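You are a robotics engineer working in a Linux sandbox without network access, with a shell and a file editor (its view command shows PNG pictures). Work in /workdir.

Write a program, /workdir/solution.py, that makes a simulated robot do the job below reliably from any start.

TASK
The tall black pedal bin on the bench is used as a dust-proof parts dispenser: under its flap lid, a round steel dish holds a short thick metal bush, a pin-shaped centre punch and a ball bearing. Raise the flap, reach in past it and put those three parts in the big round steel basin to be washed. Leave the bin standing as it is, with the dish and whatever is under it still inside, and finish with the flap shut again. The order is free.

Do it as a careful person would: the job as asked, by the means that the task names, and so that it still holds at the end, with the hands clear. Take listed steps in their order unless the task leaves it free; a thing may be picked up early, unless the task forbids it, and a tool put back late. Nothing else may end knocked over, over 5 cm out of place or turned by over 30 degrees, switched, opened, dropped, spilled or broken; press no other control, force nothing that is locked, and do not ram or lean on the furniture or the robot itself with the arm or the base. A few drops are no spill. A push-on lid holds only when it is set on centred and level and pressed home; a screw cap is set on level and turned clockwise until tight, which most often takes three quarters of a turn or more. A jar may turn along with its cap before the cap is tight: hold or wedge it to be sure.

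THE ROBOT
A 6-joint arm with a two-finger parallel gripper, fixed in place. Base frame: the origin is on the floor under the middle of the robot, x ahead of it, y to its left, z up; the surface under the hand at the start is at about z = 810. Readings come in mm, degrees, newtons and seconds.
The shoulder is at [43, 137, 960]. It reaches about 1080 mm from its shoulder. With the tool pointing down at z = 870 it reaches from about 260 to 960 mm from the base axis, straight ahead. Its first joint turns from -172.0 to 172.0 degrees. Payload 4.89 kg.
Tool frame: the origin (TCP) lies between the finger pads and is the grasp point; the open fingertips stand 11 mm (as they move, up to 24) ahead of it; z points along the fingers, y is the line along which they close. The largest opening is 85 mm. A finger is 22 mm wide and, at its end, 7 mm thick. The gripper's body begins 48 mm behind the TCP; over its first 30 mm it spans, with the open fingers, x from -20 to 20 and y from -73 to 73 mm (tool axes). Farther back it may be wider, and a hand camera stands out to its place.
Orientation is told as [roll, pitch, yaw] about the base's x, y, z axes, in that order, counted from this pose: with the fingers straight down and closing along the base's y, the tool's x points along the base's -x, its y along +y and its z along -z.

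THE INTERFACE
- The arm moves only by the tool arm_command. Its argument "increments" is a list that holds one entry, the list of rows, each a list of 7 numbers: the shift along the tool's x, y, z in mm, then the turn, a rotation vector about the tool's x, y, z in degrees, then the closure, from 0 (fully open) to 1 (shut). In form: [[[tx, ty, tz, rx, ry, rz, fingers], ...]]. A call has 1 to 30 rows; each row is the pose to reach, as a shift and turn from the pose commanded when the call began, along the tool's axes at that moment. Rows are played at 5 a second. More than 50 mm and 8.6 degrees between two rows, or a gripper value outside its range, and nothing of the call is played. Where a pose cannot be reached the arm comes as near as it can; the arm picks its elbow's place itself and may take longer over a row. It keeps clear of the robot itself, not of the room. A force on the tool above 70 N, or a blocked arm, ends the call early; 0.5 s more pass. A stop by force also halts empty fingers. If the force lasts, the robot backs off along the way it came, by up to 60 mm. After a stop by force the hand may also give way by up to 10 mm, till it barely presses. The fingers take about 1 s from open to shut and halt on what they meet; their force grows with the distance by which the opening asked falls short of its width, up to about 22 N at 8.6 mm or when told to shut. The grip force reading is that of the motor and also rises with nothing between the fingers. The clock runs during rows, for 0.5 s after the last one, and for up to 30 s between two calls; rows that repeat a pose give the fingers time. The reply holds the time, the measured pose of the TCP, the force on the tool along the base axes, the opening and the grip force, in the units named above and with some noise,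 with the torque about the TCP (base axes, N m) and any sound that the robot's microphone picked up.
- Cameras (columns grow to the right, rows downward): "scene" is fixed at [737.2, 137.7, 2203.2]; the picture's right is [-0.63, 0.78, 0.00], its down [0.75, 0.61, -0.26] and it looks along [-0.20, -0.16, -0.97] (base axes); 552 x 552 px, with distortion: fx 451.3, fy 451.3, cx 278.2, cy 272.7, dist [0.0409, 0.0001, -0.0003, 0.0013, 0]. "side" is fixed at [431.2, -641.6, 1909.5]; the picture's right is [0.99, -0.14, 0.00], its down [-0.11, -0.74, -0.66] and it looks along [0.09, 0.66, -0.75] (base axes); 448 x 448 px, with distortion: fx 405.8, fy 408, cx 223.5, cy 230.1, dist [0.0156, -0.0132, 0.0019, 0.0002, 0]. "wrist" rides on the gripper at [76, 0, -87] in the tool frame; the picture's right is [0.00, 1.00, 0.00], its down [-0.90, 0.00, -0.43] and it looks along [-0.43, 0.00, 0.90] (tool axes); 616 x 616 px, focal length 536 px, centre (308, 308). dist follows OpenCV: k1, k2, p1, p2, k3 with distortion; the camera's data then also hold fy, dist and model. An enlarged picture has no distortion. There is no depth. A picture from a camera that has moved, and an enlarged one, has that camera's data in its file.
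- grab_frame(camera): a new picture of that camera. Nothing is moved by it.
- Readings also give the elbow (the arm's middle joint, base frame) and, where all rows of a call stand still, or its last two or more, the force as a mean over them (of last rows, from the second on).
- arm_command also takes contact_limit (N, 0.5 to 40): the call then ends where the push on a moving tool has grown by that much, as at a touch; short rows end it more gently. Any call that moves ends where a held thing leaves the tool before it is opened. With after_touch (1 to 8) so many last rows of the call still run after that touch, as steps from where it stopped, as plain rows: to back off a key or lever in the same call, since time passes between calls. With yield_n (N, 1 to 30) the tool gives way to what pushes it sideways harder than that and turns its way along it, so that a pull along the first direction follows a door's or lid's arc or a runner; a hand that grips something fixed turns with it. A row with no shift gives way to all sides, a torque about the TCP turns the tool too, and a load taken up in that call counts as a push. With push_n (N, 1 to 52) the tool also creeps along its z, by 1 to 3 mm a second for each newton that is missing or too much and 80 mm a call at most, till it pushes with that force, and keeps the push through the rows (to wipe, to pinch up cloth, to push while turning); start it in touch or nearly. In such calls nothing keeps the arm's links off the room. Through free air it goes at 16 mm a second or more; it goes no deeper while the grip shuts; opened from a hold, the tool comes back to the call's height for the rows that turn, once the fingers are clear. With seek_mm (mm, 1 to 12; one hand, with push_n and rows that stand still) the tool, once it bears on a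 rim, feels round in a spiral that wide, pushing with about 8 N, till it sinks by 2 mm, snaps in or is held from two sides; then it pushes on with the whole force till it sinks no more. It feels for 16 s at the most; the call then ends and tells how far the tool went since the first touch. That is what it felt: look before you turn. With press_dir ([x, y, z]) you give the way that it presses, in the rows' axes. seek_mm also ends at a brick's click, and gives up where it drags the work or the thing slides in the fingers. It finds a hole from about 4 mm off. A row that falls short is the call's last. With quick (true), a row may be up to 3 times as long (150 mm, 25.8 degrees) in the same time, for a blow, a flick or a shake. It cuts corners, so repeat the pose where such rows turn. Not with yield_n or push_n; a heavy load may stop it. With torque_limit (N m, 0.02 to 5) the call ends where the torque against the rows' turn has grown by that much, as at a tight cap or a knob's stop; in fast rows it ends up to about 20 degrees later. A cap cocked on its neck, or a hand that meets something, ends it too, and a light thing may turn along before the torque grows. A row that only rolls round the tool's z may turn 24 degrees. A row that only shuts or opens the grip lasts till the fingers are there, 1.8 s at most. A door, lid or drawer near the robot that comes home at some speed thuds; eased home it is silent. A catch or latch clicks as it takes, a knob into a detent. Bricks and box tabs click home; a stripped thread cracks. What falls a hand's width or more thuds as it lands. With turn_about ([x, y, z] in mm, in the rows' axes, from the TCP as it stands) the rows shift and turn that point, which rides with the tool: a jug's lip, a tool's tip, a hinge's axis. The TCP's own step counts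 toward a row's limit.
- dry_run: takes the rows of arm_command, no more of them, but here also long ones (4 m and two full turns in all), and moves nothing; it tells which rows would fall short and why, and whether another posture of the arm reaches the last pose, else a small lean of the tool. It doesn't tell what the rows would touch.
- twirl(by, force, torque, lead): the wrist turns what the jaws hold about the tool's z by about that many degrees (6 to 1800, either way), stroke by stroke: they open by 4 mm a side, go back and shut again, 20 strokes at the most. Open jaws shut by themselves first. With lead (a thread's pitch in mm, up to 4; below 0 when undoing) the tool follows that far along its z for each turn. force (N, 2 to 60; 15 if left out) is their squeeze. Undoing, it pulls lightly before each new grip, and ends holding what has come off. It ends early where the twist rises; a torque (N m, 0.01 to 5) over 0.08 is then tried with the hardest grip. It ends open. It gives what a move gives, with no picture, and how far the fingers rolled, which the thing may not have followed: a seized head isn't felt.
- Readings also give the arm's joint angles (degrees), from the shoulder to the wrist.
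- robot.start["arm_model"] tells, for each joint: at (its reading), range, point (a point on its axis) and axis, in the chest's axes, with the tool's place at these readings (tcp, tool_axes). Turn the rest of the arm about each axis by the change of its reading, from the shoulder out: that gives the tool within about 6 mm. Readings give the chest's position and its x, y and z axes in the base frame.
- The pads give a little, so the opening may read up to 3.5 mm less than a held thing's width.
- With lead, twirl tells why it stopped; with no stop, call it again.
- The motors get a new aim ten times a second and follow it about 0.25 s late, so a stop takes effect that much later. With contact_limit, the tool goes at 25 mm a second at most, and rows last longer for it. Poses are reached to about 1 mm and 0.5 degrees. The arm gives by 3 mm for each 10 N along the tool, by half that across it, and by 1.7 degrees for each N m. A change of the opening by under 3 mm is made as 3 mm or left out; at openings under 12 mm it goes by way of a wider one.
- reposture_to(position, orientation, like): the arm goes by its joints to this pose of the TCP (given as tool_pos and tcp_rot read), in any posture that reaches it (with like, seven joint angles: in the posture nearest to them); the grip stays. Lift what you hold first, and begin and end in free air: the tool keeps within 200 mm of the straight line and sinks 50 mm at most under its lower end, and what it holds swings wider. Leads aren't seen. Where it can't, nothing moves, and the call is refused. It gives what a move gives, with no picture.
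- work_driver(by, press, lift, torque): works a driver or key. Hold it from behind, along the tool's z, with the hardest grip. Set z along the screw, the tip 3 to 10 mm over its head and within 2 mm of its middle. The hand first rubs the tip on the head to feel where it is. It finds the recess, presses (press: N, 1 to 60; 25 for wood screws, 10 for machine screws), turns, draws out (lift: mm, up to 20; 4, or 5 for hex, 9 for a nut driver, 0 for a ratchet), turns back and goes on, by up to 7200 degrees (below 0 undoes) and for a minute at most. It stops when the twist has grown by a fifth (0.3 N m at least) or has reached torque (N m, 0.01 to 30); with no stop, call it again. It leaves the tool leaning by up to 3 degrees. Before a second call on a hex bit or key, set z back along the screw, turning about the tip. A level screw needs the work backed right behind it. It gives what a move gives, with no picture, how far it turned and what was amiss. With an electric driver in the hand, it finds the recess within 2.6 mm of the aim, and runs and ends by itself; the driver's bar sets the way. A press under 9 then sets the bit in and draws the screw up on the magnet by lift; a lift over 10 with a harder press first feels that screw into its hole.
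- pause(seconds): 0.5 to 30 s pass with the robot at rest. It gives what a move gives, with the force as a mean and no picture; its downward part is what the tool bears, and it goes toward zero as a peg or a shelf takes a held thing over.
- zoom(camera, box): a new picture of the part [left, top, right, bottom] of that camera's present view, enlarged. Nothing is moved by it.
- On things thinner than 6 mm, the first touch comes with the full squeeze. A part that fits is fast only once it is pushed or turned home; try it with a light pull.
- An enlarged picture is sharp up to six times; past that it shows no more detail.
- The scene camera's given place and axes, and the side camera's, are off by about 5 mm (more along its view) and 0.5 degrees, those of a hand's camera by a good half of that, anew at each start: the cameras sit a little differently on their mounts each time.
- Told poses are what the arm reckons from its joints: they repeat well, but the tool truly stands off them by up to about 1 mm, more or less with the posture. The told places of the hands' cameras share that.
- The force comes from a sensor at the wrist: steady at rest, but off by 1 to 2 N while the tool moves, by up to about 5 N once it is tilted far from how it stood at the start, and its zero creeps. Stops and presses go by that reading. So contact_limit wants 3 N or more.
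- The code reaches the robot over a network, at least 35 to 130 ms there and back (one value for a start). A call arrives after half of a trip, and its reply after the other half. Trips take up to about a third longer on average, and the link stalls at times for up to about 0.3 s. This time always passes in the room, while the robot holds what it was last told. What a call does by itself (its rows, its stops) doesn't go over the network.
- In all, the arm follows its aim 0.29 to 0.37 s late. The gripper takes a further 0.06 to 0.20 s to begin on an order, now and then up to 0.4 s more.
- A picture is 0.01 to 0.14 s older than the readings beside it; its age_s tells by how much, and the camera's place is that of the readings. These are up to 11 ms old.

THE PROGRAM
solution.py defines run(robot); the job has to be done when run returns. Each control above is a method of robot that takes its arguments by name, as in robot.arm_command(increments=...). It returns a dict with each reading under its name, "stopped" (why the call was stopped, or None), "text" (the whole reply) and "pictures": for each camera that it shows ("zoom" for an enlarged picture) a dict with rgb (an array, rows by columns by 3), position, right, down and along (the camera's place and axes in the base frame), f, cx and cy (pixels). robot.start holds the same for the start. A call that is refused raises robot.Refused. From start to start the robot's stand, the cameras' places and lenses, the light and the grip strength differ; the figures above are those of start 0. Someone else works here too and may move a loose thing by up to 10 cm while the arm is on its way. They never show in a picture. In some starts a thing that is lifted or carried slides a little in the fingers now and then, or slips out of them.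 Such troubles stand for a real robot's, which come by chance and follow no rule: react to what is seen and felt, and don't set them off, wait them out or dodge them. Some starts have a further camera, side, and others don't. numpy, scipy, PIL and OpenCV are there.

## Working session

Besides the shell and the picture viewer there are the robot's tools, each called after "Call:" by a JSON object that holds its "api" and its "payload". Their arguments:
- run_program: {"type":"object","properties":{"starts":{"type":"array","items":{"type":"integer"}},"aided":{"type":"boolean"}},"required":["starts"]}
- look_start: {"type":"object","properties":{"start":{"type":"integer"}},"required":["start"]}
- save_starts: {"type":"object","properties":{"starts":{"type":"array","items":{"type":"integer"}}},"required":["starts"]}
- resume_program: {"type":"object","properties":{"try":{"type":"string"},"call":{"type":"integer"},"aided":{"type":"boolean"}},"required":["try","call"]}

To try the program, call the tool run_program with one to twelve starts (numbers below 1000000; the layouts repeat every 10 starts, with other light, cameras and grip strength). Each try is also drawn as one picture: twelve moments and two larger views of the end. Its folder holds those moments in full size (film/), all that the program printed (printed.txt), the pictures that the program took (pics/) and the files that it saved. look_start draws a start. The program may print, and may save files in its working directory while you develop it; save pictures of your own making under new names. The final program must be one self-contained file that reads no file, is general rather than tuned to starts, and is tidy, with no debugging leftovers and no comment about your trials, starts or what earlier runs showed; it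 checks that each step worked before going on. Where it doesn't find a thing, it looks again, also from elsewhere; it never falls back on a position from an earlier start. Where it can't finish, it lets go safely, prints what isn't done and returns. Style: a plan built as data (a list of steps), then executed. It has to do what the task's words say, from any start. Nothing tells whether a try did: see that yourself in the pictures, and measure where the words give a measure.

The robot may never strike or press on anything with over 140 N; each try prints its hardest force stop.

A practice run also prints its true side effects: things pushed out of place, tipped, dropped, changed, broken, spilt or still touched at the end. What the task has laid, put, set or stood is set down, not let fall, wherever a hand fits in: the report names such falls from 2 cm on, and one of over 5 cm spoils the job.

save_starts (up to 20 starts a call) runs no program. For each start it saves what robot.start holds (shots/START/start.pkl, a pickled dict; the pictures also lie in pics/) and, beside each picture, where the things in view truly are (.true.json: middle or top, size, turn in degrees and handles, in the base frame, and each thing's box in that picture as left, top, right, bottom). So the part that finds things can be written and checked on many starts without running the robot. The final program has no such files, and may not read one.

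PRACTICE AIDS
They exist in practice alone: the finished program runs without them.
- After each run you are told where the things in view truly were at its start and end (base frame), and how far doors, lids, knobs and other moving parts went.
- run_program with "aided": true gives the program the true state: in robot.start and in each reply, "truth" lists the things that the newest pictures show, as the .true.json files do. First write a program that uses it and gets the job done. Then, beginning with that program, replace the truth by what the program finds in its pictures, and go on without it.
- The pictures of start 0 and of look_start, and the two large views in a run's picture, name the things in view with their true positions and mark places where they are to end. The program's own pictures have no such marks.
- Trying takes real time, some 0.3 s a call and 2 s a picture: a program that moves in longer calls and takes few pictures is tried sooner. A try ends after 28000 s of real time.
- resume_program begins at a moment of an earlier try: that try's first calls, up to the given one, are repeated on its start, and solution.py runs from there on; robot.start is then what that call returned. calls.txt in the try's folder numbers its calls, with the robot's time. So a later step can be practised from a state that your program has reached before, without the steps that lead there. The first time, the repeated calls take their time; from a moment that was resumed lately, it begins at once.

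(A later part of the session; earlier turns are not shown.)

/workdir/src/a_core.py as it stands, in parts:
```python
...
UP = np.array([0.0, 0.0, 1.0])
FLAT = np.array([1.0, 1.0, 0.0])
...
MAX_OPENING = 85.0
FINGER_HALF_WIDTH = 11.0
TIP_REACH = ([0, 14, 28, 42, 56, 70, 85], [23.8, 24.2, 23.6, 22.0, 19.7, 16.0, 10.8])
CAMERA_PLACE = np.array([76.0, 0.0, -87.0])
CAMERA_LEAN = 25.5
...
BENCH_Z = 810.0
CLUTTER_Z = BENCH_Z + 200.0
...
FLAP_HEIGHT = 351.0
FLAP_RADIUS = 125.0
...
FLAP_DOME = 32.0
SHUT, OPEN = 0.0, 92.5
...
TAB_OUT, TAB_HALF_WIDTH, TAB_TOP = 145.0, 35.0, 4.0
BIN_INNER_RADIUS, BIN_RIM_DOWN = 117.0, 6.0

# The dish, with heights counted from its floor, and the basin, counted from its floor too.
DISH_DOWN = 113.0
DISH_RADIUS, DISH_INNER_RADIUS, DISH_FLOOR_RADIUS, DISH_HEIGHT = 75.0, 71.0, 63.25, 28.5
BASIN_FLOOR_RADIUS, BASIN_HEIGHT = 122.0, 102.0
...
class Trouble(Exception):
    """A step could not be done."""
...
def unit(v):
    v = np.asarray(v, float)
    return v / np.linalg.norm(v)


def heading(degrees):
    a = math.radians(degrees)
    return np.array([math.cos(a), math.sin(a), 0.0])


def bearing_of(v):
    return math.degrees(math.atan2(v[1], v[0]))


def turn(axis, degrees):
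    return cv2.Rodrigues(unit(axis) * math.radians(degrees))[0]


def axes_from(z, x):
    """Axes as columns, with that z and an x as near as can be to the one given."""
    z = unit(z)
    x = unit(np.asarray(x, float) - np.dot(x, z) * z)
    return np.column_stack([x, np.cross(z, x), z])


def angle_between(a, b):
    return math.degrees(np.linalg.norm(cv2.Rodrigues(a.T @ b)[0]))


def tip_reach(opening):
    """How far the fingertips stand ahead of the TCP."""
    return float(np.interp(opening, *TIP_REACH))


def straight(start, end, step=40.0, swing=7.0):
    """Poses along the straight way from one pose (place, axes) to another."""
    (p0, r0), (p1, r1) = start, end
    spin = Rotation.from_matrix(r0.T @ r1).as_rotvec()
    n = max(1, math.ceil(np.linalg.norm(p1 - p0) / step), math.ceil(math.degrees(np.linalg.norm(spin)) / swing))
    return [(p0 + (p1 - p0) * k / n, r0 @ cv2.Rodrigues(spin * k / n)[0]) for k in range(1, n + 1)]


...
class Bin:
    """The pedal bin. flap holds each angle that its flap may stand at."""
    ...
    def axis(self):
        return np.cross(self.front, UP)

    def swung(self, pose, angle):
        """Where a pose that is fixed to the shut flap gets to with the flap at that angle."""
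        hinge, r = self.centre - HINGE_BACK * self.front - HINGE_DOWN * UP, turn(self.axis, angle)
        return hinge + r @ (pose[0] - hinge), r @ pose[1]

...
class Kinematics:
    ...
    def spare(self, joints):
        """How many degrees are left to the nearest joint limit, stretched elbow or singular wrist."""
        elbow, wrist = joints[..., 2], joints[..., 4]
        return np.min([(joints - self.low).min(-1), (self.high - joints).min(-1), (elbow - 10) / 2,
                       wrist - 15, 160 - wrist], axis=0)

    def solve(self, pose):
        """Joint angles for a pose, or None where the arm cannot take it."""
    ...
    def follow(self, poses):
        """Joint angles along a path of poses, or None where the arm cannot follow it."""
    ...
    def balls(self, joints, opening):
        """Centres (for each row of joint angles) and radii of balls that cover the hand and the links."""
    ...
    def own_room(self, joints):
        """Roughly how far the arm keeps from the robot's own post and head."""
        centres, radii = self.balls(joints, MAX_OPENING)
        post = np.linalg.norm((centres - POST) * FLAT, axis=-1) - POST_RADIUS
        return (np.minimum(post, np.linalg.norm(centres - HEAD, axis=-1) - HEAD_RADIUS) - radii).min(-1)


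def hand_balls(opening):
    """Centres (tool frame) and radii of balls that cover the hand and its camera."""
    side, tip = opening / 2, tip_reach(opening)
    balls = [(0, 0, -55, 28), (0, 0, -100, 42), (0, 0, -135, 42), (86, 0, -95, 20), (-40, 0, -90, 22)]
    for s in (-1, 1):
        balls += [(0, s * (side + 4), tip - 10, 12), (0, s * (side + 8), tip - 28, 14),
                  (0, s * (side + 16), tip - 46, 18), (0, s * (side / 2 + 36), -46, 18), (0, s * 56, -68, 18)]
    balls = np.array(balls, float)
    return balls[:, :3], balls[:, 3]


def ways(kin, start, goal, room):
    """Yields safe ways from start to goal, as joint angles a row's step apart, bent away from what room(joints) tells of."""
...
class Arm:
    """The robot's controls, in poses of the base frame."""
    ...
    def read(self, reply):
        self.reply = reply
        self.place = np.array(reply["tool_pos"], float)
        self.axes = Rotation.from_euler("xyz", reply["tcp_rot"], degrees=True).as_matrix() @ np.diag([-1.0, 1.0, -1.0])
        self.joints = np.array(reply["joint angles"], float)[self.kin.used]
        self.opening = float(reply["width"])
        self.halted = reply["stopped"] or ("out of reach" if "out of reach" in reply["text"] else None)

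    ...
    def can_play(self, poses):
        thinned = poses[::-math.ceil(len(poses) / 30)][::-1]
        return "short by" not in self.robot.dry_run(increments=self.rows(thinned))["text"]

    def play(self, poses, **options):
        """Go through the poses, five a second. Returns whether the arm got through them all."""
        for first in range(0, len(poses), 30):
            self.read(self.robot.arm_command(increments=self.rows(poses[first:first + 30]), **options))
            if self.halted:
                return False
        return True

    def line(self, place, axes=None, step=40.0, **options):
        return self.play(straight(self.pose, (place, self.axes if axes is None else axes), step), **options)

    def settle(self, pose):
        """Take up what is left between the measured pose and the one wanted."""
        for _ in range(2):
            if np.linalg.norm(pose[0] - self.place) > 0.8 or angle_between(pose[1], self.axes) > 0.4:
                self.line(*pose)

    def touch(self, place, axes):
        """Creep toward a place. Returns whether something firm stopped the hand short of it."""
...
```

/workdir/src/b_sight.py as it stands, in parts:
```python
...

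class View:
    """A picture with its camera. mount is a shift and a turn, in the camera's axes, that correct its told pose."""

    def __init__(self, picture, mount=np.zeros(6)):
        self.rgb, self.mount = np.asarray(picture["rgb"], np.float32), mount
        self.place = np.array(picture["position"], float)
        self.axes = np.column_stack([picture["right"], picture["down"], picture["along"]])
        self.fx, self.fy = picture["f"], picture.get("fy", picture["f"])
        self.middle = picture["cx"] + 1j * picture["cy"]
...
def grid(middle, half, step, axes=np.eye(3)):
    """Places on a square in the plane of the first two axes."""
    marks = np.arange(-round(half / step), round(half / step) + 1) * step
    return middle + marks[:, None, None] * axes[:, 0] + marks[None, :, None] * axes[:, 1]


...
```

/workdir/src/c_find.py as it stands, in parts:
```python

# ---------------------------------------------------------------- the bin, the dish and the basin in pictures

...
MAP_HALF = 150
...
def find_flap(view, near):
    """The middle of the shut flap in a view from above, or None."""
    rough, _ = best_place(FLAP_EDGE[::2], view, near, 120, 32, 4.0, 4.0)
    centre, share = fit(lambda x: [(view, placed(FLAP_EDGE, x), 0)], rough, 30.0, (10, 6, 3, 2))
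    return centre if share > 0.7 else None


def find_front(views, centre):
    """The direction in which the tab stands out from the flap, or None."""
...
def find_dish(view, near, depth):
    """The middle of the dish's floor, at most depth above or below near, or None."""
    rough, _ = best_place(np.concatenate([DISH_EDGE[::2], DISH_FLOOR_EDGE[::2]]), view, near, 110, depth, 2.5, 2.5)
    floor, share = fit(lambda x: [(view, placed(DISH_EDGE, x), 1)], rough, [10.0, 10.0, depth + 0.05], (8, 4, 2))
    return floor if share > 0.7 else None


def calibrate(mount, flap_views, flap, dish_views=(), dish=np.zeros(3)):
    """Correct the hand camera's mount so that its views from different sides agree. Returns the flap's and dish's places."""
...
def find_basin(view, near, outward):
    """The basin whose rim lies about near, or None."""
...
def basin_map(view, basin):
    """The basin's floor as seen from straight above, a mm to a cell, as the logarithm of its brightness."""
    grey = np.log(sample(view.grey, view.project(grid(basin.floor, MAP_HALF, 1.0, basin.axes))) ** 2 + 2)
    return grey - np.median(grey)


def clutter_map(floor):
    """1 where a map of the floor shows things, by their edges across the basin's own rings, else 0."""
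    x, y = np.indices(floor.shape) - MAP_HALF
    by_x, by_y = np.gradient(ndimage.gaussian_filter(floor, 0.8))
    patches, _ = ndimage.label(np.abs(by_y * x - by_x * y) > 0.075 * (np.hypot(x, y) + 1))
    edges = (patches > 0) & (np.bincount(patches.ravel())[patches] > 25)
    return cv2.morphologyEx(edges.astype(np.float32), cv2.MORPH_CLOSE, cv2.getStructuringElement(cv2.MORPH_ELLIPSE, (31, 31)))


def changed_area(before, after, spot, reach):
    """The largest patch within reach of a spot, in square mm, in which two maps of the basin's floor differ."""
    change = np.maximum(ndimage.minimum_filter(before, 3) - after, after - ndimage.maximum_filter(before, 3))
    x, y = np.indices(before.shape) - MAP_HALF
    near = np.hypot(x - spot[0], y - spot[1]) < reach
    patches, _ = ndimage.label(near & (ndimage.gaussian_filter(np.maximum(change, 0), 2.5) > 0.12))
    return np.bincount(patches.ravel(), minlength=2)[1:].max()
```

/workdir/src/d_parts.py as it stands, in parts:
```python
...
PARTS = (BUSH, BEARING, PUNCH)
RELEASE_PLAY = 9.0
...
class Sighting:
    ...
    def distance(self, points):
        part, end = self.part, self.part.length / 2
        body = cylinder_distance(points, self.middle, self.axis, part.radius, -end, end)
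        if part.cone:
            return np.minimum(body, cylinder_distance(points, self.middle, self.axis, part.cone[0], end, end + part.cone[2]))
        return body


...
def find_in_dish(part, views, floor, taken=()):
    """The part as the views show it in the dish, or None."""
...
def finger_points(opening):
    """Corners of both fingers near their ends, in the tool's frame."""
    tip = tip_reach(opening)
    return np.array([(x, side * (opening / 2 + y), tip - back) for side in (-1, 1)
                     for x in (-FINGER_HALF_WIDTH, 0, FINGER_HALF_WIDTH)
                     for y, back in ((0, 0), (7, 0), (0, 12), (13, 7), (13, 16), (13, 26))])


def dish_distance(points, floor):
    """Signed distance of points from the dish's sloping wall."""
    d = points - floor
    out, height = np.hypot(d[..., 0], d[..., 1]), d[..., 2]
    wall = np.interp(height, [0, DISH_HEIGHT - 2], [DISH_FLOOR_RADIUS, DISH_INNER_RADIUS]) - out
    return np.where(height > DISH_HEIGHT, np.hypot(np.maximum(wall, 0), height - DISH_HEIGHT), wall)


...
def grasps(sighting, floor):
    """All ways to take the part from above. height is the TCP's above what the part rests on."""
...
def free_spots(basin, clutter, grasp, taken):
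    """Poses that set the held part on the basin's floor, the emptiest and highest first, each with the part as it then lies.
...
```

View /workdir/v.png

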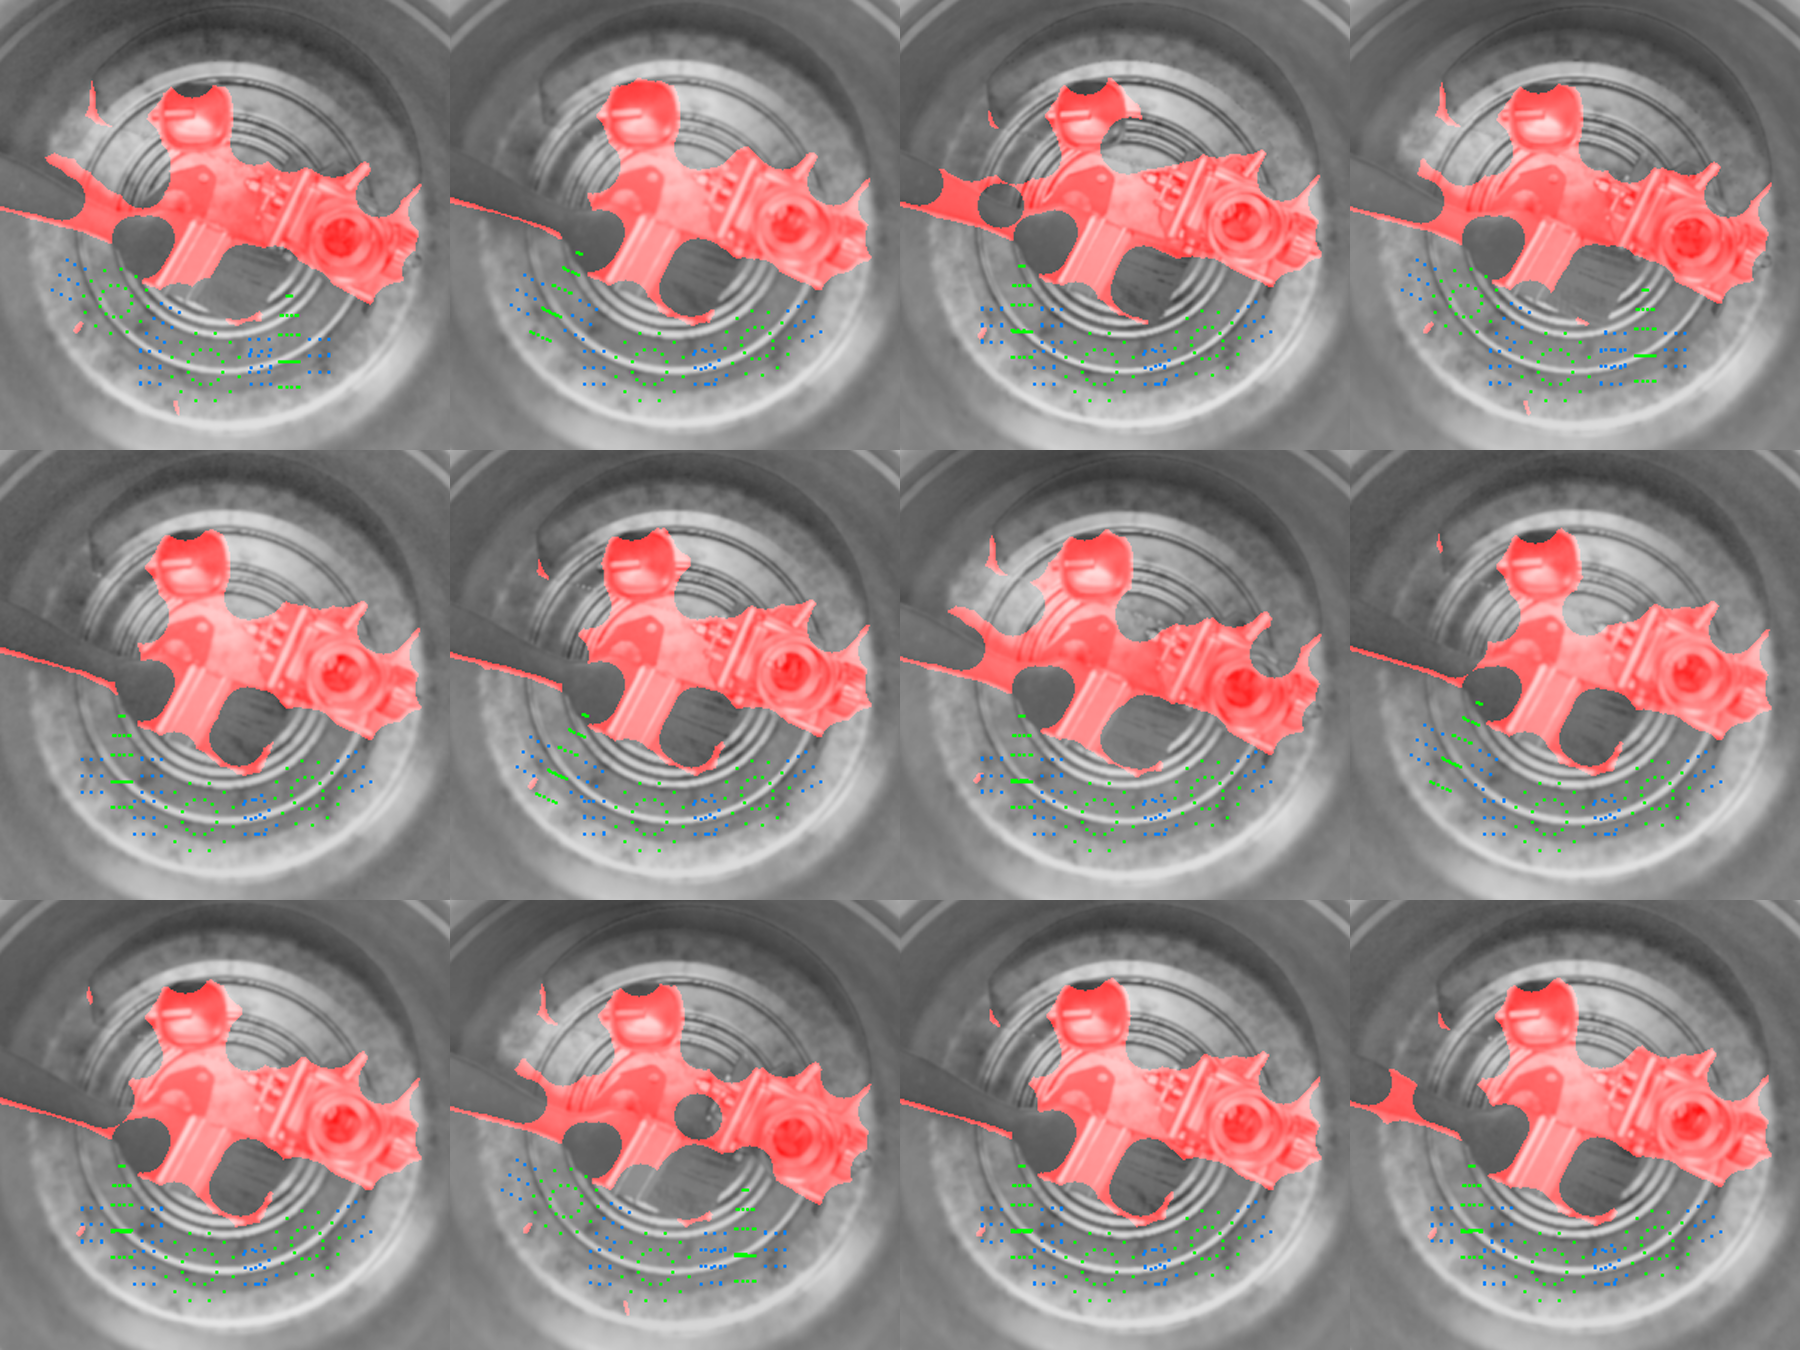

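```bash
cd /workdir && python3 - <<'EOF'
s=open('src/c_find.py').read()
a=s.index('def clutter_map('); b=s.index('def changed_area(')
s=s[:a]+'''def clutter_map(floor):
    """1 where a map of the floor shows things, by edges across the basin's own rings or by dark patches, else 0."""
    x, y = np.indices(floor.shape) - MAP_HALF
    out = np.hypot(x, y) + 1
    by_x, by_y = np.gradient(ndimage.gaussian_filter(floor, 0.8))
    smooth = ndimage.median_filter(floor, 9)
    dark = smooth < np.median(smooth[out < BASIN_FLOOR_RADIUS]) - 0.45
    patches, _ = ndimage.label((np.abs(by_y * x - by_x * y) > 0.075 * out) | (dark & (out < BASIN_FLOOR_RADIUS)))
    things = (patches > 0) & (np.bincount(patches.ravel())[patches] > 25)
    return cv2.morphologyEx(things.astype(np.float32), cv2.MORPH_CLOSE, cv2.getStructuringElement(cv2.MORPH_ELLIPSE, (31, 31)))


'''+s[b:]
open('src/c_find.py','w').write(s)
EOF
python3 t15.py | cut -c1-150
cat > src/e_job.py <<'EOF'


# ---------------------------------------------------------------- the job

def view_pose(target, distance, side, lean=0.0):
    """The hand's pose for a look at the target, with the camera on that side of the hand and the tool leaning so far."""
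    axes = turn(np.cross(side, UP), lean) @ axes_from(-UP, side)
    along = axes @ turn((0, 1, 0), -CAMERA_LEAN) @ UP
    return target - along * distance - axes @ CAMERA_PLACE, axes


@dataclass
class TabGrip:
    """The fingers above and below the tab, coming in from one of its ends at a slant that changes as the flap rises."""
    side: int
    slants: tuple

    def pose(self, pedal_bin, angle, back=0.0):
        slant = np.interp(angle, (SHUT, OPEN), self.slants)
        axes = turn(UP, self.side * slant) @ axes_from(-pedal_bin.front, -self.side * pedal_bin.axis)
        out = FLAP_RADIUS + 5.5 + 9 * math.sin(math.radians(slant))
        tips = pedal_bin.centre + pedal_bin.front * out - self.side * pedal_bin.axis * 17
        return pedal_bin.swung((tips - (tip_reach(CAGE) + back) * axes[:, 2], axes), angle)

    def arc(self, pedal_bin, first, last):
        return [self.pose(pedal_bin, angle) for angle in np.linspace(first, last, 29)[1:]]


class Job:
    def __init__(self, robot):
        self.robot, self.arm = robot, Arm(robot)
        self.kin = self.arm.kin
        self.mount = np.zeros(6)
        self.bin = self.basin = self.dish = None
        self.flap_views, self.basin_pose, self.basin_floor, self.tab_grip = [], None, None, None
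        self.in_dish, self.in_basin, self.failed_grasps = {}, {}, []
        self.held = None
        self.way_out = []

    # Moving and looking.

    def room(self, joints):
        """How far the arm, with what it holds, keeps from the bin and from the things on the bench."""
        centres, radii = self.kin.balls(joints, self.arm.opening)
        if self.bin is None:
            gaps = centres[..., 2] - (BENCH_Z + FLAP_HEIGHT + FLAP_DOME)
        else:
            gaps = np.minimum(self.bin.distance(centres), centres[..., 2] - CLUTTER_Z)
        return (gaps - radii).min(-1) - (15.0 if self.held else 0.0)

    def is_free(self, pose):
        joints = self.kin.solve(pose)
        return (joints is not None and self.kin.spare(joints) > 4 and self.room(joints)[0] > 5
                and self.kin.own_room(joints)[0] > 5)

    def move(self, poses, **options):
        if not self.arm.play(poses, **options):
            raise Trouble(f"the arm was stopped: {self.arm.halted}")

    def go_straight(self, pose, step=40.0, **options):
        self.move(straight(self.arm.pose, pose, step), **options)

    def travel(self, pose):
        goal = self.kin.solve(pose)
        for way in ways(self.kin, self.arm.joints, goal, self.room) if goal is not None else ():
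            poses = self.kin.poses(way)[:-1] + [pose]
            if self.arm.can_play(poses):
                self.move(poses)
                self.arm.settle(pose)
                return
        raise Trouble("the arm finds no free way")

    def back_out(self):
        """Leave a tight place by the way that was noted on going in."""
        poses, self.way_out = self.way_out, []
        if poses:
            nearest = int(np.argmin([np.linalg.norm(place - self.arm.place) for place, _ in poses]))
            self.move(straight(self.arm.pose, poses[nearest], 20.0) + poses[nearest + 1:])

    def picture(self, camera):
        return self.robot.grab_frame(camera=camera)["pictures"][camera]

    def look(self, poses):
        """A view of the hand's camera from the first of these poses that is free."""
        pose = next(filter(self.is_free, poses), None)
        if pose is None:
            raise Trouble("there is no free place to look from")
        self.travel(pose)
        return View(self.picture("wrist"), self.mount)

    def rise(self):
        height = BENCH_Z + FLAP_HEIGHT + 180
        self.go_straight((self.arm.place * FLAT + max(self.arm.place[2], height) * UP, self.arm.axes))

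    def search(self, likeness, height, examine):
        """Examine the places that far views rate highest, with the arm at one lookout after another."""
        places = grid(height * UP, 1080, 6.0).reshape(-1, 3)
        out = np.hypot(places[:, 0], places[:, 1])
        places = places[(out > 250) & (out < 1080) & (places[:, 0] > -300)]
        for lookout in (None, 40, -40, 0, 75, -70):
            pictures = []
            if lookout is not None:
                self.look(view_pose(650 * heading(lookout) + height * UP, distance, -heading(lookout)) for distance in (520, 440))
                pictures.append(shrunk(self.picture("wrist"), 3))
            pictures += [self.picture(camera) for camera in self.robot.start["pictures"] if camera != "wrist"]
            scores = sum(np.maximum(np.concatenate([likeness(view, some) for some in np.array_split(places, 12)]) - 0.25, 0)
                         for view in map(View, pictures))
            near = places[np.argmax(scores)]
            if scores.max() > 0.05:
                if examine(near):
                    return
                places = places[np.linalg.norm(places - near, axis=1) > 60]
        raise Trouble("it is nowhere to be seen")

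    # The basin.

    def basin_poses(self, rim):
        return [view_pose(rim + 30 * unit(rim * FLAT), distance, turn(UP, yaw) @ -unit(rim * FLAT), lean)
                for yaw in (0, 35, -35) for distance in (440, 400) for lean in (0, -6, -12, -18)]

    def examine_basin(self, near):
        for _ in range(2):
            if not any(map(self.is_free, self.basin_poses(near))):
                return False
            view = self.look(self.basin_poses(near))
            basin = find_basin(view, near, near * FLAT)
            if basin is None:
                return False
            self.basin, self.basin_pose, self.basin_floor = basin, self.arm.pose, basin_map(view, basin)
            if np.linalg.norm((basin.rim - near) * FLAT) < 35:
                break
            near = basin.rim
        return True

    def locate_basin(self):
        self.search(basin_likeness, BENCH_Z + 140, self.examine_basin)

    def follow_basin(self):
        """Look at the basin again, in case it has been moved. Returns the map of its floor."""
        for poses in ([self.basin_pose], self.basin_poses(self.basin.rim)[8:], self.basin_poses(self.basin.rim)[16:]):
            view = self.look(poses + self.basin_poses(self.basin.rim))
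            basin = find_basin(view, self.basin.rim, self.basin.axes[:, 0])
            if basin is not None:
                self.basin = basin
                return basin_map(view, basin)
        raise Trouble("the basin is no longer to be seen")

    # The bin and its flap.

    def flap_poses(self, centre, side):
        across = side * np.cross(UP, unit(centre * FLAT))
        return [view_pose(centre, 310, turn(UP, yaw) @ across, CAMERA_LEAN) for yaw in (0, 25, -25, 50, -50)]

    def examine_flap(self, near):
        """Measure the shut flap and its tab from above, in two views that are half a turn apart."""
        views, centre = [], near
        for side in (1, -1):
            if not any(map(self.is_free, self.flap_poses(centre, side))):
                return False
            views.append(self.look(self.flap_poses(centre, side)))
            centre = find_flap(views[-1], centre)
            if centre is None:
                return False
        centre, _ = calibrate(self.mount, views, centre)
        front = find_front(views, centre)
        if front is None:
            return False
        self.bin, self.flap_views, self.dish = Bin(centre, front), views, None
        return True

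    def locate_bin(self):
        self.search(flap_likeness, BENCH_Z + FLAP_HEIGHT, self.examine_flap)

    def choose_tab_grip(self):
        """A grip on the tab with which the arm can follow the flap all the way, clear of the bin."""
        near_side = 1 if self.bin.axis @ self.bin.centre > 0 else -1
        angles = [SHUT, *np.linspace(SHUT, OPEN, 15), OPEN]
        backs = [TAB_APPROACH] + [0.0] * 15 + [TAB_APPROACH]
        for side in (near_side, -near_side):
            for slants in ((25, 46), (40, 46), (25, 60), (40, 60), (10, 46), (25, 30), (10, 30), (55, 60), (0, 10), (55, 75)):
                grip = TabGrip(side, slants)
                track = self.kin.follow([grip.pose(self.bin, angle, back) for angle, back in zip(angles, backs)])
                if track is None or self.kin.own_room(track).min() < 5:
                    continue
                centres, radii = self.kin.balls(track, TAB_OPENING)
                gaps = [np.minimum(replace(self.bin, flap=(angle,)).distance(c), c[:, 2] - CLUTTER_Z) - radii
                        for angle, c in zip(angles, centres)]
                if np.min(gaps, axis=0)[radii > FINGER_BALL].min() > 0:
                    return grip
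        raise Trouble("the arm cannot follow the tab")

    def reach_tab(self, angle):
        self.arm.fingers(TAB_OPENING)
        before = self.tab_grip.pose(self.bin, angle, TAB_APPROACH)
        self.travel(before)
        self.way_out = [before]
        self.go_straight(self.tab_grip.pose(self.bin, angle), contact_limit=5.0)

    def feel_tab(self, depth):
        """Press lightly on the tab from above. Returns the height of its middle."""
        place, axes = self.tab_grip.pose(self.bin, SHUT)
        if not self.arm.touch(place - depth * UP, axes):
            raise Trouble("the fingers do not find the tab")
        return self.arm.place[2] + self.arm.opening / 2 - TAB_TOP

    def leave_tab(self, angle):
        self.go_straight(self.tab_grip.pose(self.bin, angle))
        self.arm.fingers(TAB_OPENING)
        self.way_out = [self.tab_grip.pose(self.bin, angle, TAB_APPROACH)]
        self.back_out()

    def raise_flap(self):
        if self.tab_grip is not None:
            self.arm.fingers(MAX_OPENING)
            if not self.examine_flap(self.bin.centre):
                self.locate_bin()
        self.tab_grip = grip = self.choose_tab_grip()
        self.reach_tab(SHUT)
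        self.bin.centre[2] = self.feel_tab(TAB_OPENING / 2 + 10)
        self.go_straight(grip.pose(self.bin, SHUT))
        self.arm.fingers(CAGE)
        self.bin.flap = (SHUT, OPEN)
        self.way_out = grip.arc(self.bin, OPEN, SHUT) + self.way_out
        self.move(grip.arc(self.bin, SHUT, OPEN + 1))
        self.leave_tab(OPEN)
        self.survey_dish()
        self.bin.flap = (OPEN,)

    def shut_flap(self):
        if self.bin is None or self.bin.flap == (SHUT,) and self.tab_grip is None:
            return
        if self.bin.flap == (OPEN,):
            self.follow_dish(self.look(self.dish_poses(0)))
        elif self.flap_is_shut():
            return
        grip = self.tab_grip
        self.bin.flap = (SHUT, OPEN)
        self.reach_tab(OPEN)
        self.arm.fingers(0)
        caught = 2 < self.arm.opening < 10
        self.arm.fingers(CAGE)
        if not caught:
            raise Trouble("the tab is not between the fingers")
        self.way_out = grip.arc(self.bin, SHUT, OPEN) + self.way_out
        self.move(grip.arc(self.bin, OPEN, 4.0))
        if self.feel_tab(CAGE / 2 + 4) > self.bin.centre[2] + 3:
            raise Trouble("the flap does not come down onto the rim")
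        self.leave_tab(SHUT)
        self.bin.flap = (SHUT,)
        if not self.flap_is_shut():
            raise Trouble("the flap is not seen to be shut")

    def flap_is_shut(self):
        self.arm.fingers(MAX_OPENING)
        for side in (-1, 1):
            view = self.look(self.flap_poses(self.bin.centre, side))
            centre = find_flap(view, self.bin.centre)
            if centre is not None and abs(centre[2] - self.bin.centre[2]) < 12 and find_front([view], centre) is not None:
                return True
        return False

    # The dish and the parts.

    def dish_poses(self, way):
        floor = self.bin.centre - DISH_DOWN * UP if self.dish is None else self.dish
        return [view_pose(floor, distance, turn(UP, way + yaw) @ self.bin.front)
                for yaw in (0, 20, -20, 40, -40) for distance in (290, 315)]

    def follow_dish(self, view):
        """Update the dish's place from a view, and the bin's too if they have been moved together."""
        floor = find_dish(view, self.dish, 0)
        if floor is None:
            raise Trouble("the dish is not to be seen")
        if np.linalg.norm(floor - self.dish) > 15:
            self.bin.centre, self.flap_views = self.bin.centre + (floor - self.dish) * FLAT, []
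        self.dish = floor

    def survey_dish(self, turned=0):
        """Measure the dish and the parts that are still in it, in views from three sides."""
        self.arm.fingers(MAX_OPENING)
        views = [self.look(self.dish_poses(way + turned)) for way in (0, -80, 80)]
        if self.dish is None:
            floors = [find_dish(view, self.bin.centre - DISH_DOWN * UP, 40) for view in views]
            floors = [floor for floor in floors if floor is not None]
            if len(floors) < 2:
                raise Trouble("the dish is not to be seen")
            _, self.dish = calibrate(self.mount, self.flap_views, self.bin.centre, views, np.median(floors, axis=0))
        else:
            self.follow_dish(views[0])
        self.in_dish = {}
        for part in PARTS:
            sighting = None if part in self.in_basin else find_in_dish(part, views, self.dish, self.in_dish.values())
            if sighting is not None:
                self.in_dish[part] = sighting

    def hover(self, grasp):
        return grasp.place * FLAT + (self.bin.centre[2] + 65) * UP, grasp.axes

    def choose_grasp(self, part):
        """The grasp that leaves the most room round the fingers and the hand."""
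        others = [sighting for other, sighting in self.in_dish.items() if other is not part]

        def merit(grasp):
            track = self.kin.follow([self.hover(grasp), grasp.pose])
            if track is None:
                return -np.inf
            fingers = finger_points(grasp.opening) @ grasp.axes.T + grasp.place
            tight = min([dish_distance(fingers, self.dish).min(), *(other.distance(fingers).min() for other in others)])
            centres, radii = self.kin.balls(track, grasp.opening)
            wall = (self.bin.distance(centres, hollow=True) - radii).min()
            again = sum(np.linalg.norm(g.place - grasp.place) < 3 and angle_between(g.axes, grasp.axes) < 25
                        for g in self.failed_grasps)
            return (min(tight, wall, (grasp.opening - grasp.width) / 2) + 0.1 * min(tight, 10) + 0.06 * min(wall, 25)
                    - 0.005 * angle_between(grasp.axes, self.arm.axes) - 4 * again)

        grasp = max(grasps(self.in_dish[part], self.dish), key=merit)
        if merit(grasp) < -10:
            raise Trouble("the fingers cannot get round it")
        return grasp

    def aim(self, part):
        """Bring the hand above the part, and see from there that it still lies as it did. Returns the grasp."""
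        for attempt in range(4):
            if part not in self.in_dish:
                self.survey_dish(turned=(0, 30, -30, 15)[attempt])
            if part not in self.in_dish:
                if attempt:
                    break
                continue
            grasp = self.choose_grasp(part)
            self.arm.fingers(grasp.opening)
            self.travel(self.hover(grasp))
            view = View(self.picture("wrist"), self.mount)
            self.follow_dish(view)
            planned = self.in_dish.pop(part)
            seen = find_in_dish(part, [view], self.dish)
            if seen is not None:
                self.in_dish[part] = seen
                off = grasp.axes.T @ (seen.middle - planned.middle)
                if np.all(np.abs(off) < (4.0, 2.5, 1.0)) and abs(seen.axis @ planned.axis) > 0.99:
                    return grasp
        raise Trouble("it is not to be seen in the dish")

    def check_hold(self):
        if self.held and self.arm.opening < self.held.width - 6:
            self.held = None
            raise Trouble("it slipped out of the fingers")

    def pick(self, part):
        grasp = self.aim(part)
        del self.in_dish[part]
        self.way_out = [self.hover(grasp)]
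        self.failed_grasps.append(grasp)
        above = grasp.place + 45 * UP, grasp.axes
        self.go_straight(above, contact_limit=8.0)
        self.arm.settle(above)
        self.arm.line(*grasp.pose, step=5.0, contact_limit=4.0)
        if self.arm.place[2] > grasp.place[2] + 4 and self.arm.touch(*grasp.pose) and self.arm.place[2] > grasp.place[2] + 4:
            raise Trouble("the fingers met something on the way down")
        self.arm.fingers(0)
        if abs(self.arm.opening - grasp.width) > 4.5:
            self.arm.fingers(grasp.opening)
            raise Trouble("the fingers did not close on it")
        self.failed_grasps.pop()
        self.held = grasp
        self.go_straight(above, step=10.0)
        self.back_out()
        self.check_hold()

    def set_down(self, pose, hover, highest):
        """Lower the held part until it rests, at most so far above the pose, and let go. Returns whether it did."""
        down = pose[1][:, 2]
        self.travel(hover)
        self.way_out = [hover]
        self.arm.line(pose[0] - 25 * down, pose[1], contact_limit=6.0)
        rests = self.arm.touch(pose[0] + 15 * down, pose[1]) and (pose[0] - self.arm.place) @ down < highest
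        self.check_hold()
        if rests:
            self.arm.fingers(self.held.width + RELEASE_PLAY)
            self.held = None
            self.go_straight((self.arm.place - 30 * down, pose[1]), step=10.0)
        self.back_out()
        return rests

    def put_in_basin(self, part):
        self.follow_basin()
        self.check_hold()
        refused = []
        for pose, lying in free_spots(self.basin, clutter_map(self.basin_floor), self.held, self.in_basin.values()):
            hover = pose[0] + 175 * self.basin.normal, pose[1]
            if any(np.linalg.norm(pose[0] - place) < 30 for place in refused) or not self.kin.follow([hover, pose]):
                continue
            if self.set_down(pose, hover, highest=18.0 + 6 * len(refused)):
                return lying
            refused.append(pose[0])
            if len(refused) == 3:
                break
        raise Trouble("there is no free place for it in the basin")

    def transfer(self, part):
        if self.held is None:
            self.pick(part)
        lying = self.put_in_basin(part)
        self.in_basin[part] = lying
        self.arm.fingers(MAX_OPENING)
        before, self.basin_floor = self.basin_floor, self.follow_basin()
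        if changed_area(before, self.basin_floor, lying.middle, 60) < 100:
            del self.in_basin[part]
            raise Trouble("it is not seen in the basin")

    def recover(self):
        if self.held and self.arm.opening < self.held.width - 6:
            self.held = None
        self.back_out()

    def let_go(self):
        """Put a part that is still in the fingers back where it was taken."""
        if self.held:
            self.set_down(self.held.pose, self.hover(self.held), highest=20.0)


# ---------------------------------------------------------------- the plan

@dataclass
class Step:
    """One step of the plan. It is done only if the step that it needs was."""
    name: str
    action: callable
    arguments: tuple = ()
    needs: str = ""
    tries: int = 3


PLAN = [
    Step("lift the hand", Job.rise),
    Step("find the basin", Job.locate_basin, needs="lift the hand", tries=2),
    Step("find the bin", Job.locate_bin, needs="find the basin", tries=2),
    Step("raise the flap", Job.raise_flap, needs="find the bin"),
    *(Step(f"put the {part.name} in the basin", Job.transfer, (part,), needs="raise the flap", tries=4) for part in PARTS),
    Step("shut the flap", Job.shut_flap),
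]


def succeeds(name, action, *arguments):
    try:
        action(*arguments)
    except (Trouble, arguments[0].robot.Refused) as trouble:
        print(f"{name}: {trouble}")
        return False
    return True


def run(robot):
    job, done = Job(robot), {""}
    for step in PLAN:
        for _ in range(step.tries if step.needs in done else 0):
            if succeeds(step.name, step.action, job, *step.arguments):
                done.add(step.name)
                break
            succeeds("back out", Job.recover, job)
        else:
            succeeds("let go", Job.let_go, job)
    missing = [step.name for step in PLAN if step.name not in done]
    print("Not done: " + "; ".join(missing) if missing else "The three parts are in the basin and the flap is shut.")
EOF
python3 - <<'EOF'
s=open('/workdir/src/a_core.py').read()
s=s.replace("FINGER_HALF_WIDTH = 11.0\n","FINGER_HALF_WIDTH, FINGER_BALL = 11.0, 14.0\n")
s=s.replace("tip - 10, 12), (0, s * (side + 8), tip - 28, 14),","tip - 10, FINGER_BALL - 2), (0, s * (side + 8), tip - 28, FINGER_BALL),")
s=s.replace("BIN_INNER_RADIUS, BIN_RIM_DOWN = 117.0, 6.0\n","""BIN_INNER_RADIUS, BIN_RIM_DOWN = 117.0, 6.0
# The fingers come to the tab over this distance and this wide open, and then close to a loose cage round it.
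TAB_APPROACH, TAB_OPENING, CAGE = 35.0, 38.0, 14.0
""")
open('/workdir/src/a_core.py','w').write(s)
s=open('/workdir/src/b_sight.py').read()
s=s.replace('''class View:''','''def shrunk(picture, factor):
    """The picture as a camera with so many times fewer pixels each way would take it."""
    rgb = cv2.resize(picture["rgb"], None, fx=1 / factor, fy=1 / factor, interpolation=cv2.INTER_AREA)
    return {**picture, "rgb": rgb, **{key: picture[key] / factor for key in ("f", "fy", "cx", "cy") if key in picture}}


class View:''')
open('/workdir/src/b_sight.py','w').write(s)
EOF
cat > src/dev.py <<'EOF'


# DEV
import time as _t, builtins as _b
_f = open('trace.txt', 'w')
def _p(*a): _b.print(*a, file=_f, flush=True)
np.set_printoptions(precision=1, suppress=True, linewidth=200)
def print(*a): _b.print(*a); _p('!!!', *a)
def _wrap(name):
    f = globals()[name]
    def g(*a, **k):
        t = _t.time(); r = f(*a, **k)
        _p('   ', name, str(r if name != 'fit' else round(r[1], 2))[:230].replace('\n', ''), '%.1fs' % (_t.time() - t)); return r
    globals()[name] = g
for _n in ('find_flap', 'find_front', 'find_dish', 'calibrate', 'find_basin', 'changed_area'): _wrap(_n)
_fp = find_part
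def find_part(*a, **k):
    r = _fp(*a, **k); _p('    find_part', r.part.name, r.middle, r.axis.round(2).tolist(), round(r.score, 2)); return r
def _wrapm(cls, name):
    f = getattr(cls, name)
    def g(self, *a, **k):
        r = f(self, *a, **k); arm = getattr(self, 'arm', self); q = arm.reply
        extra = r if isinstance(r, (bool, float, TabGrip)) else (r.place, round(bearing_of(r.axes[:, 0])), r.opening) if isinstance(r, Grasp) else r.middle if isinstance(r, Sighting) else ''
        _p(name, q['time_s'], q['tool_pos'], 'F', q['ft_force'], 'w', q['width'], arm.joints.round().astype(int).tolist(), str(arm.halted)[:40], extra); return r
    setattr(cls, name, g)
for _n in ('travel', 'feel_tab', 'choose_tab_grip', 'choose_grasp', 'pick', 'set_down', 'put_in_basin', 'reach_tab', 'leave_tab', 'flap_is_shut'): _wrapm(Job, _n)
for _n in ('touch', 'fingers'): _wrapm(Arm, _n)
_cp = Arm.can_play
def _can(self, poses):
    r = _cp(self, poses)
    if not r: _p('REFUSED WAY')
    return r
Arm.can_play = _can
_rd = Arm.read
def _read(self, reply):
    _rd(self, reply)
    for l in reply['text'].split('\n'):
        if 'sound' in l or 'heard' in l or 'thud' in l or 'left the' in l: _p('   SOUND', reply['time_s'], l)
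Arm.read = _read
EOF
cat > build.sh <<'EOF'
cd /workdir; cat src/a_core.py src/b_sight.py src/c_find.py src/d_parts.py src/e_job.py > final.py
cat final.py "$@" > solution.py; python3 -m py_compile solution.py; python3 -m pyflakes final.py 2>/dev/null; wc final.py
EOF
sh build.sh src/dev.py
```

```text
0 [('0.4°', 2.2)] [[], array([ 96., -12.]), [12.0], array([72., 40.]), [10.0, 64.0], array([ 72., -60.])] 4066 476
1 [('0.4°', 1.6)] [[], array([ 96., -16.]), [28.0], array([80., 56.]), [27.0, 90.0], array([ 72., -68.])] 3935 442
2 [('0.6°', 1.9)] [[], array([ 96., -16.]), [28.0], array([80., 56.]), [27.0, 90.0], array([ 72., -68.])] 4095 648
3 [('0.3°', 1.7)] [[], array([ 96., -12.]), [12.0], array([72., 40.]), [10.0, 64.0], array([ 72., -60.])] 4023 609
4 [('0.2°', 1.3)] [[], array([ 96., -16.]), [28.0], array([80., 56.]), [27.0, 90.0], array([ 72., -68.])] 3942 432
5 [('0.3°', 0.4)] [[], array([ 96., -16.]), [28.0], array([80., 56.]), [27.0, 90.0], array([ 72., -68.])] 3981 462
6 [('0.3°', 0.8)] [[], array([ 96., -16.]), [28.0], array([80., 56.]), [22.0, 96.0], array([ 68., -68.])] 4038 503
7 [('0.7°', 1.2)] [[], array([ 96., -16.]), [28.0], array([80., 56.]), [27.0, 90.0], array([ 72., -68.])] 3993 403
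9 [('0.6°', 2.4)] [[], array([ 96., -16.]), [28.0], array([80., 56.]), [27.0, 90.0], array([ 72., -68.])] 3971 440
10 [('0.8°', 1.9)] [[], array([ 96., -12.]), [12.0], array([72., 40.]), [10.0, 64.0], array([ 72., -60.])] 4034 516
11 [('0.6°', 2.4)] [[], array([ 96., -16.]), [28.0], array([80., 56.]), [27.0, 90.0], array([ 72., -68.])] 4035 347
12 [('0.5°', 1.1)] [[], array([ 96., -16.]), [28.0], array([80., 56.]), [27.0, 90.0], array([ 72., -68.])] 4013 450
13 [('0.7°', 2.9)] [[], array([ 96., -12.]), [12.0], array([72., 40.]), [10.0, 64.0], array([ 72., -60.])] 4036 637
14 [('0.4°', 1.0)] [[], array([ 96., -12.]), [29.0], array([76., 60.]), [25.0, 88.0], array([ 76., -64.])] 4041 471
15 [('0.5°', 1.1)] [[], array([96., -8.]), [25.0], array([76., 60.]), [29.0, 88.0], array([ 76., -64.])] 4032 567
16 [('0.5°', 2.2)] [[], array([ 96., -16.]), [28.0], array([80., 56.]), [22.0, 96.0], array([ 68., -68.])] 4040 621
17 [('0.5°', 2.1)] [[], array([ 96., -16.]), [28.0], array([80., 56.]), [27.0, 90.0], array([ 72., -68.])] 3995 453
 1258  6982 58287 final.py
```

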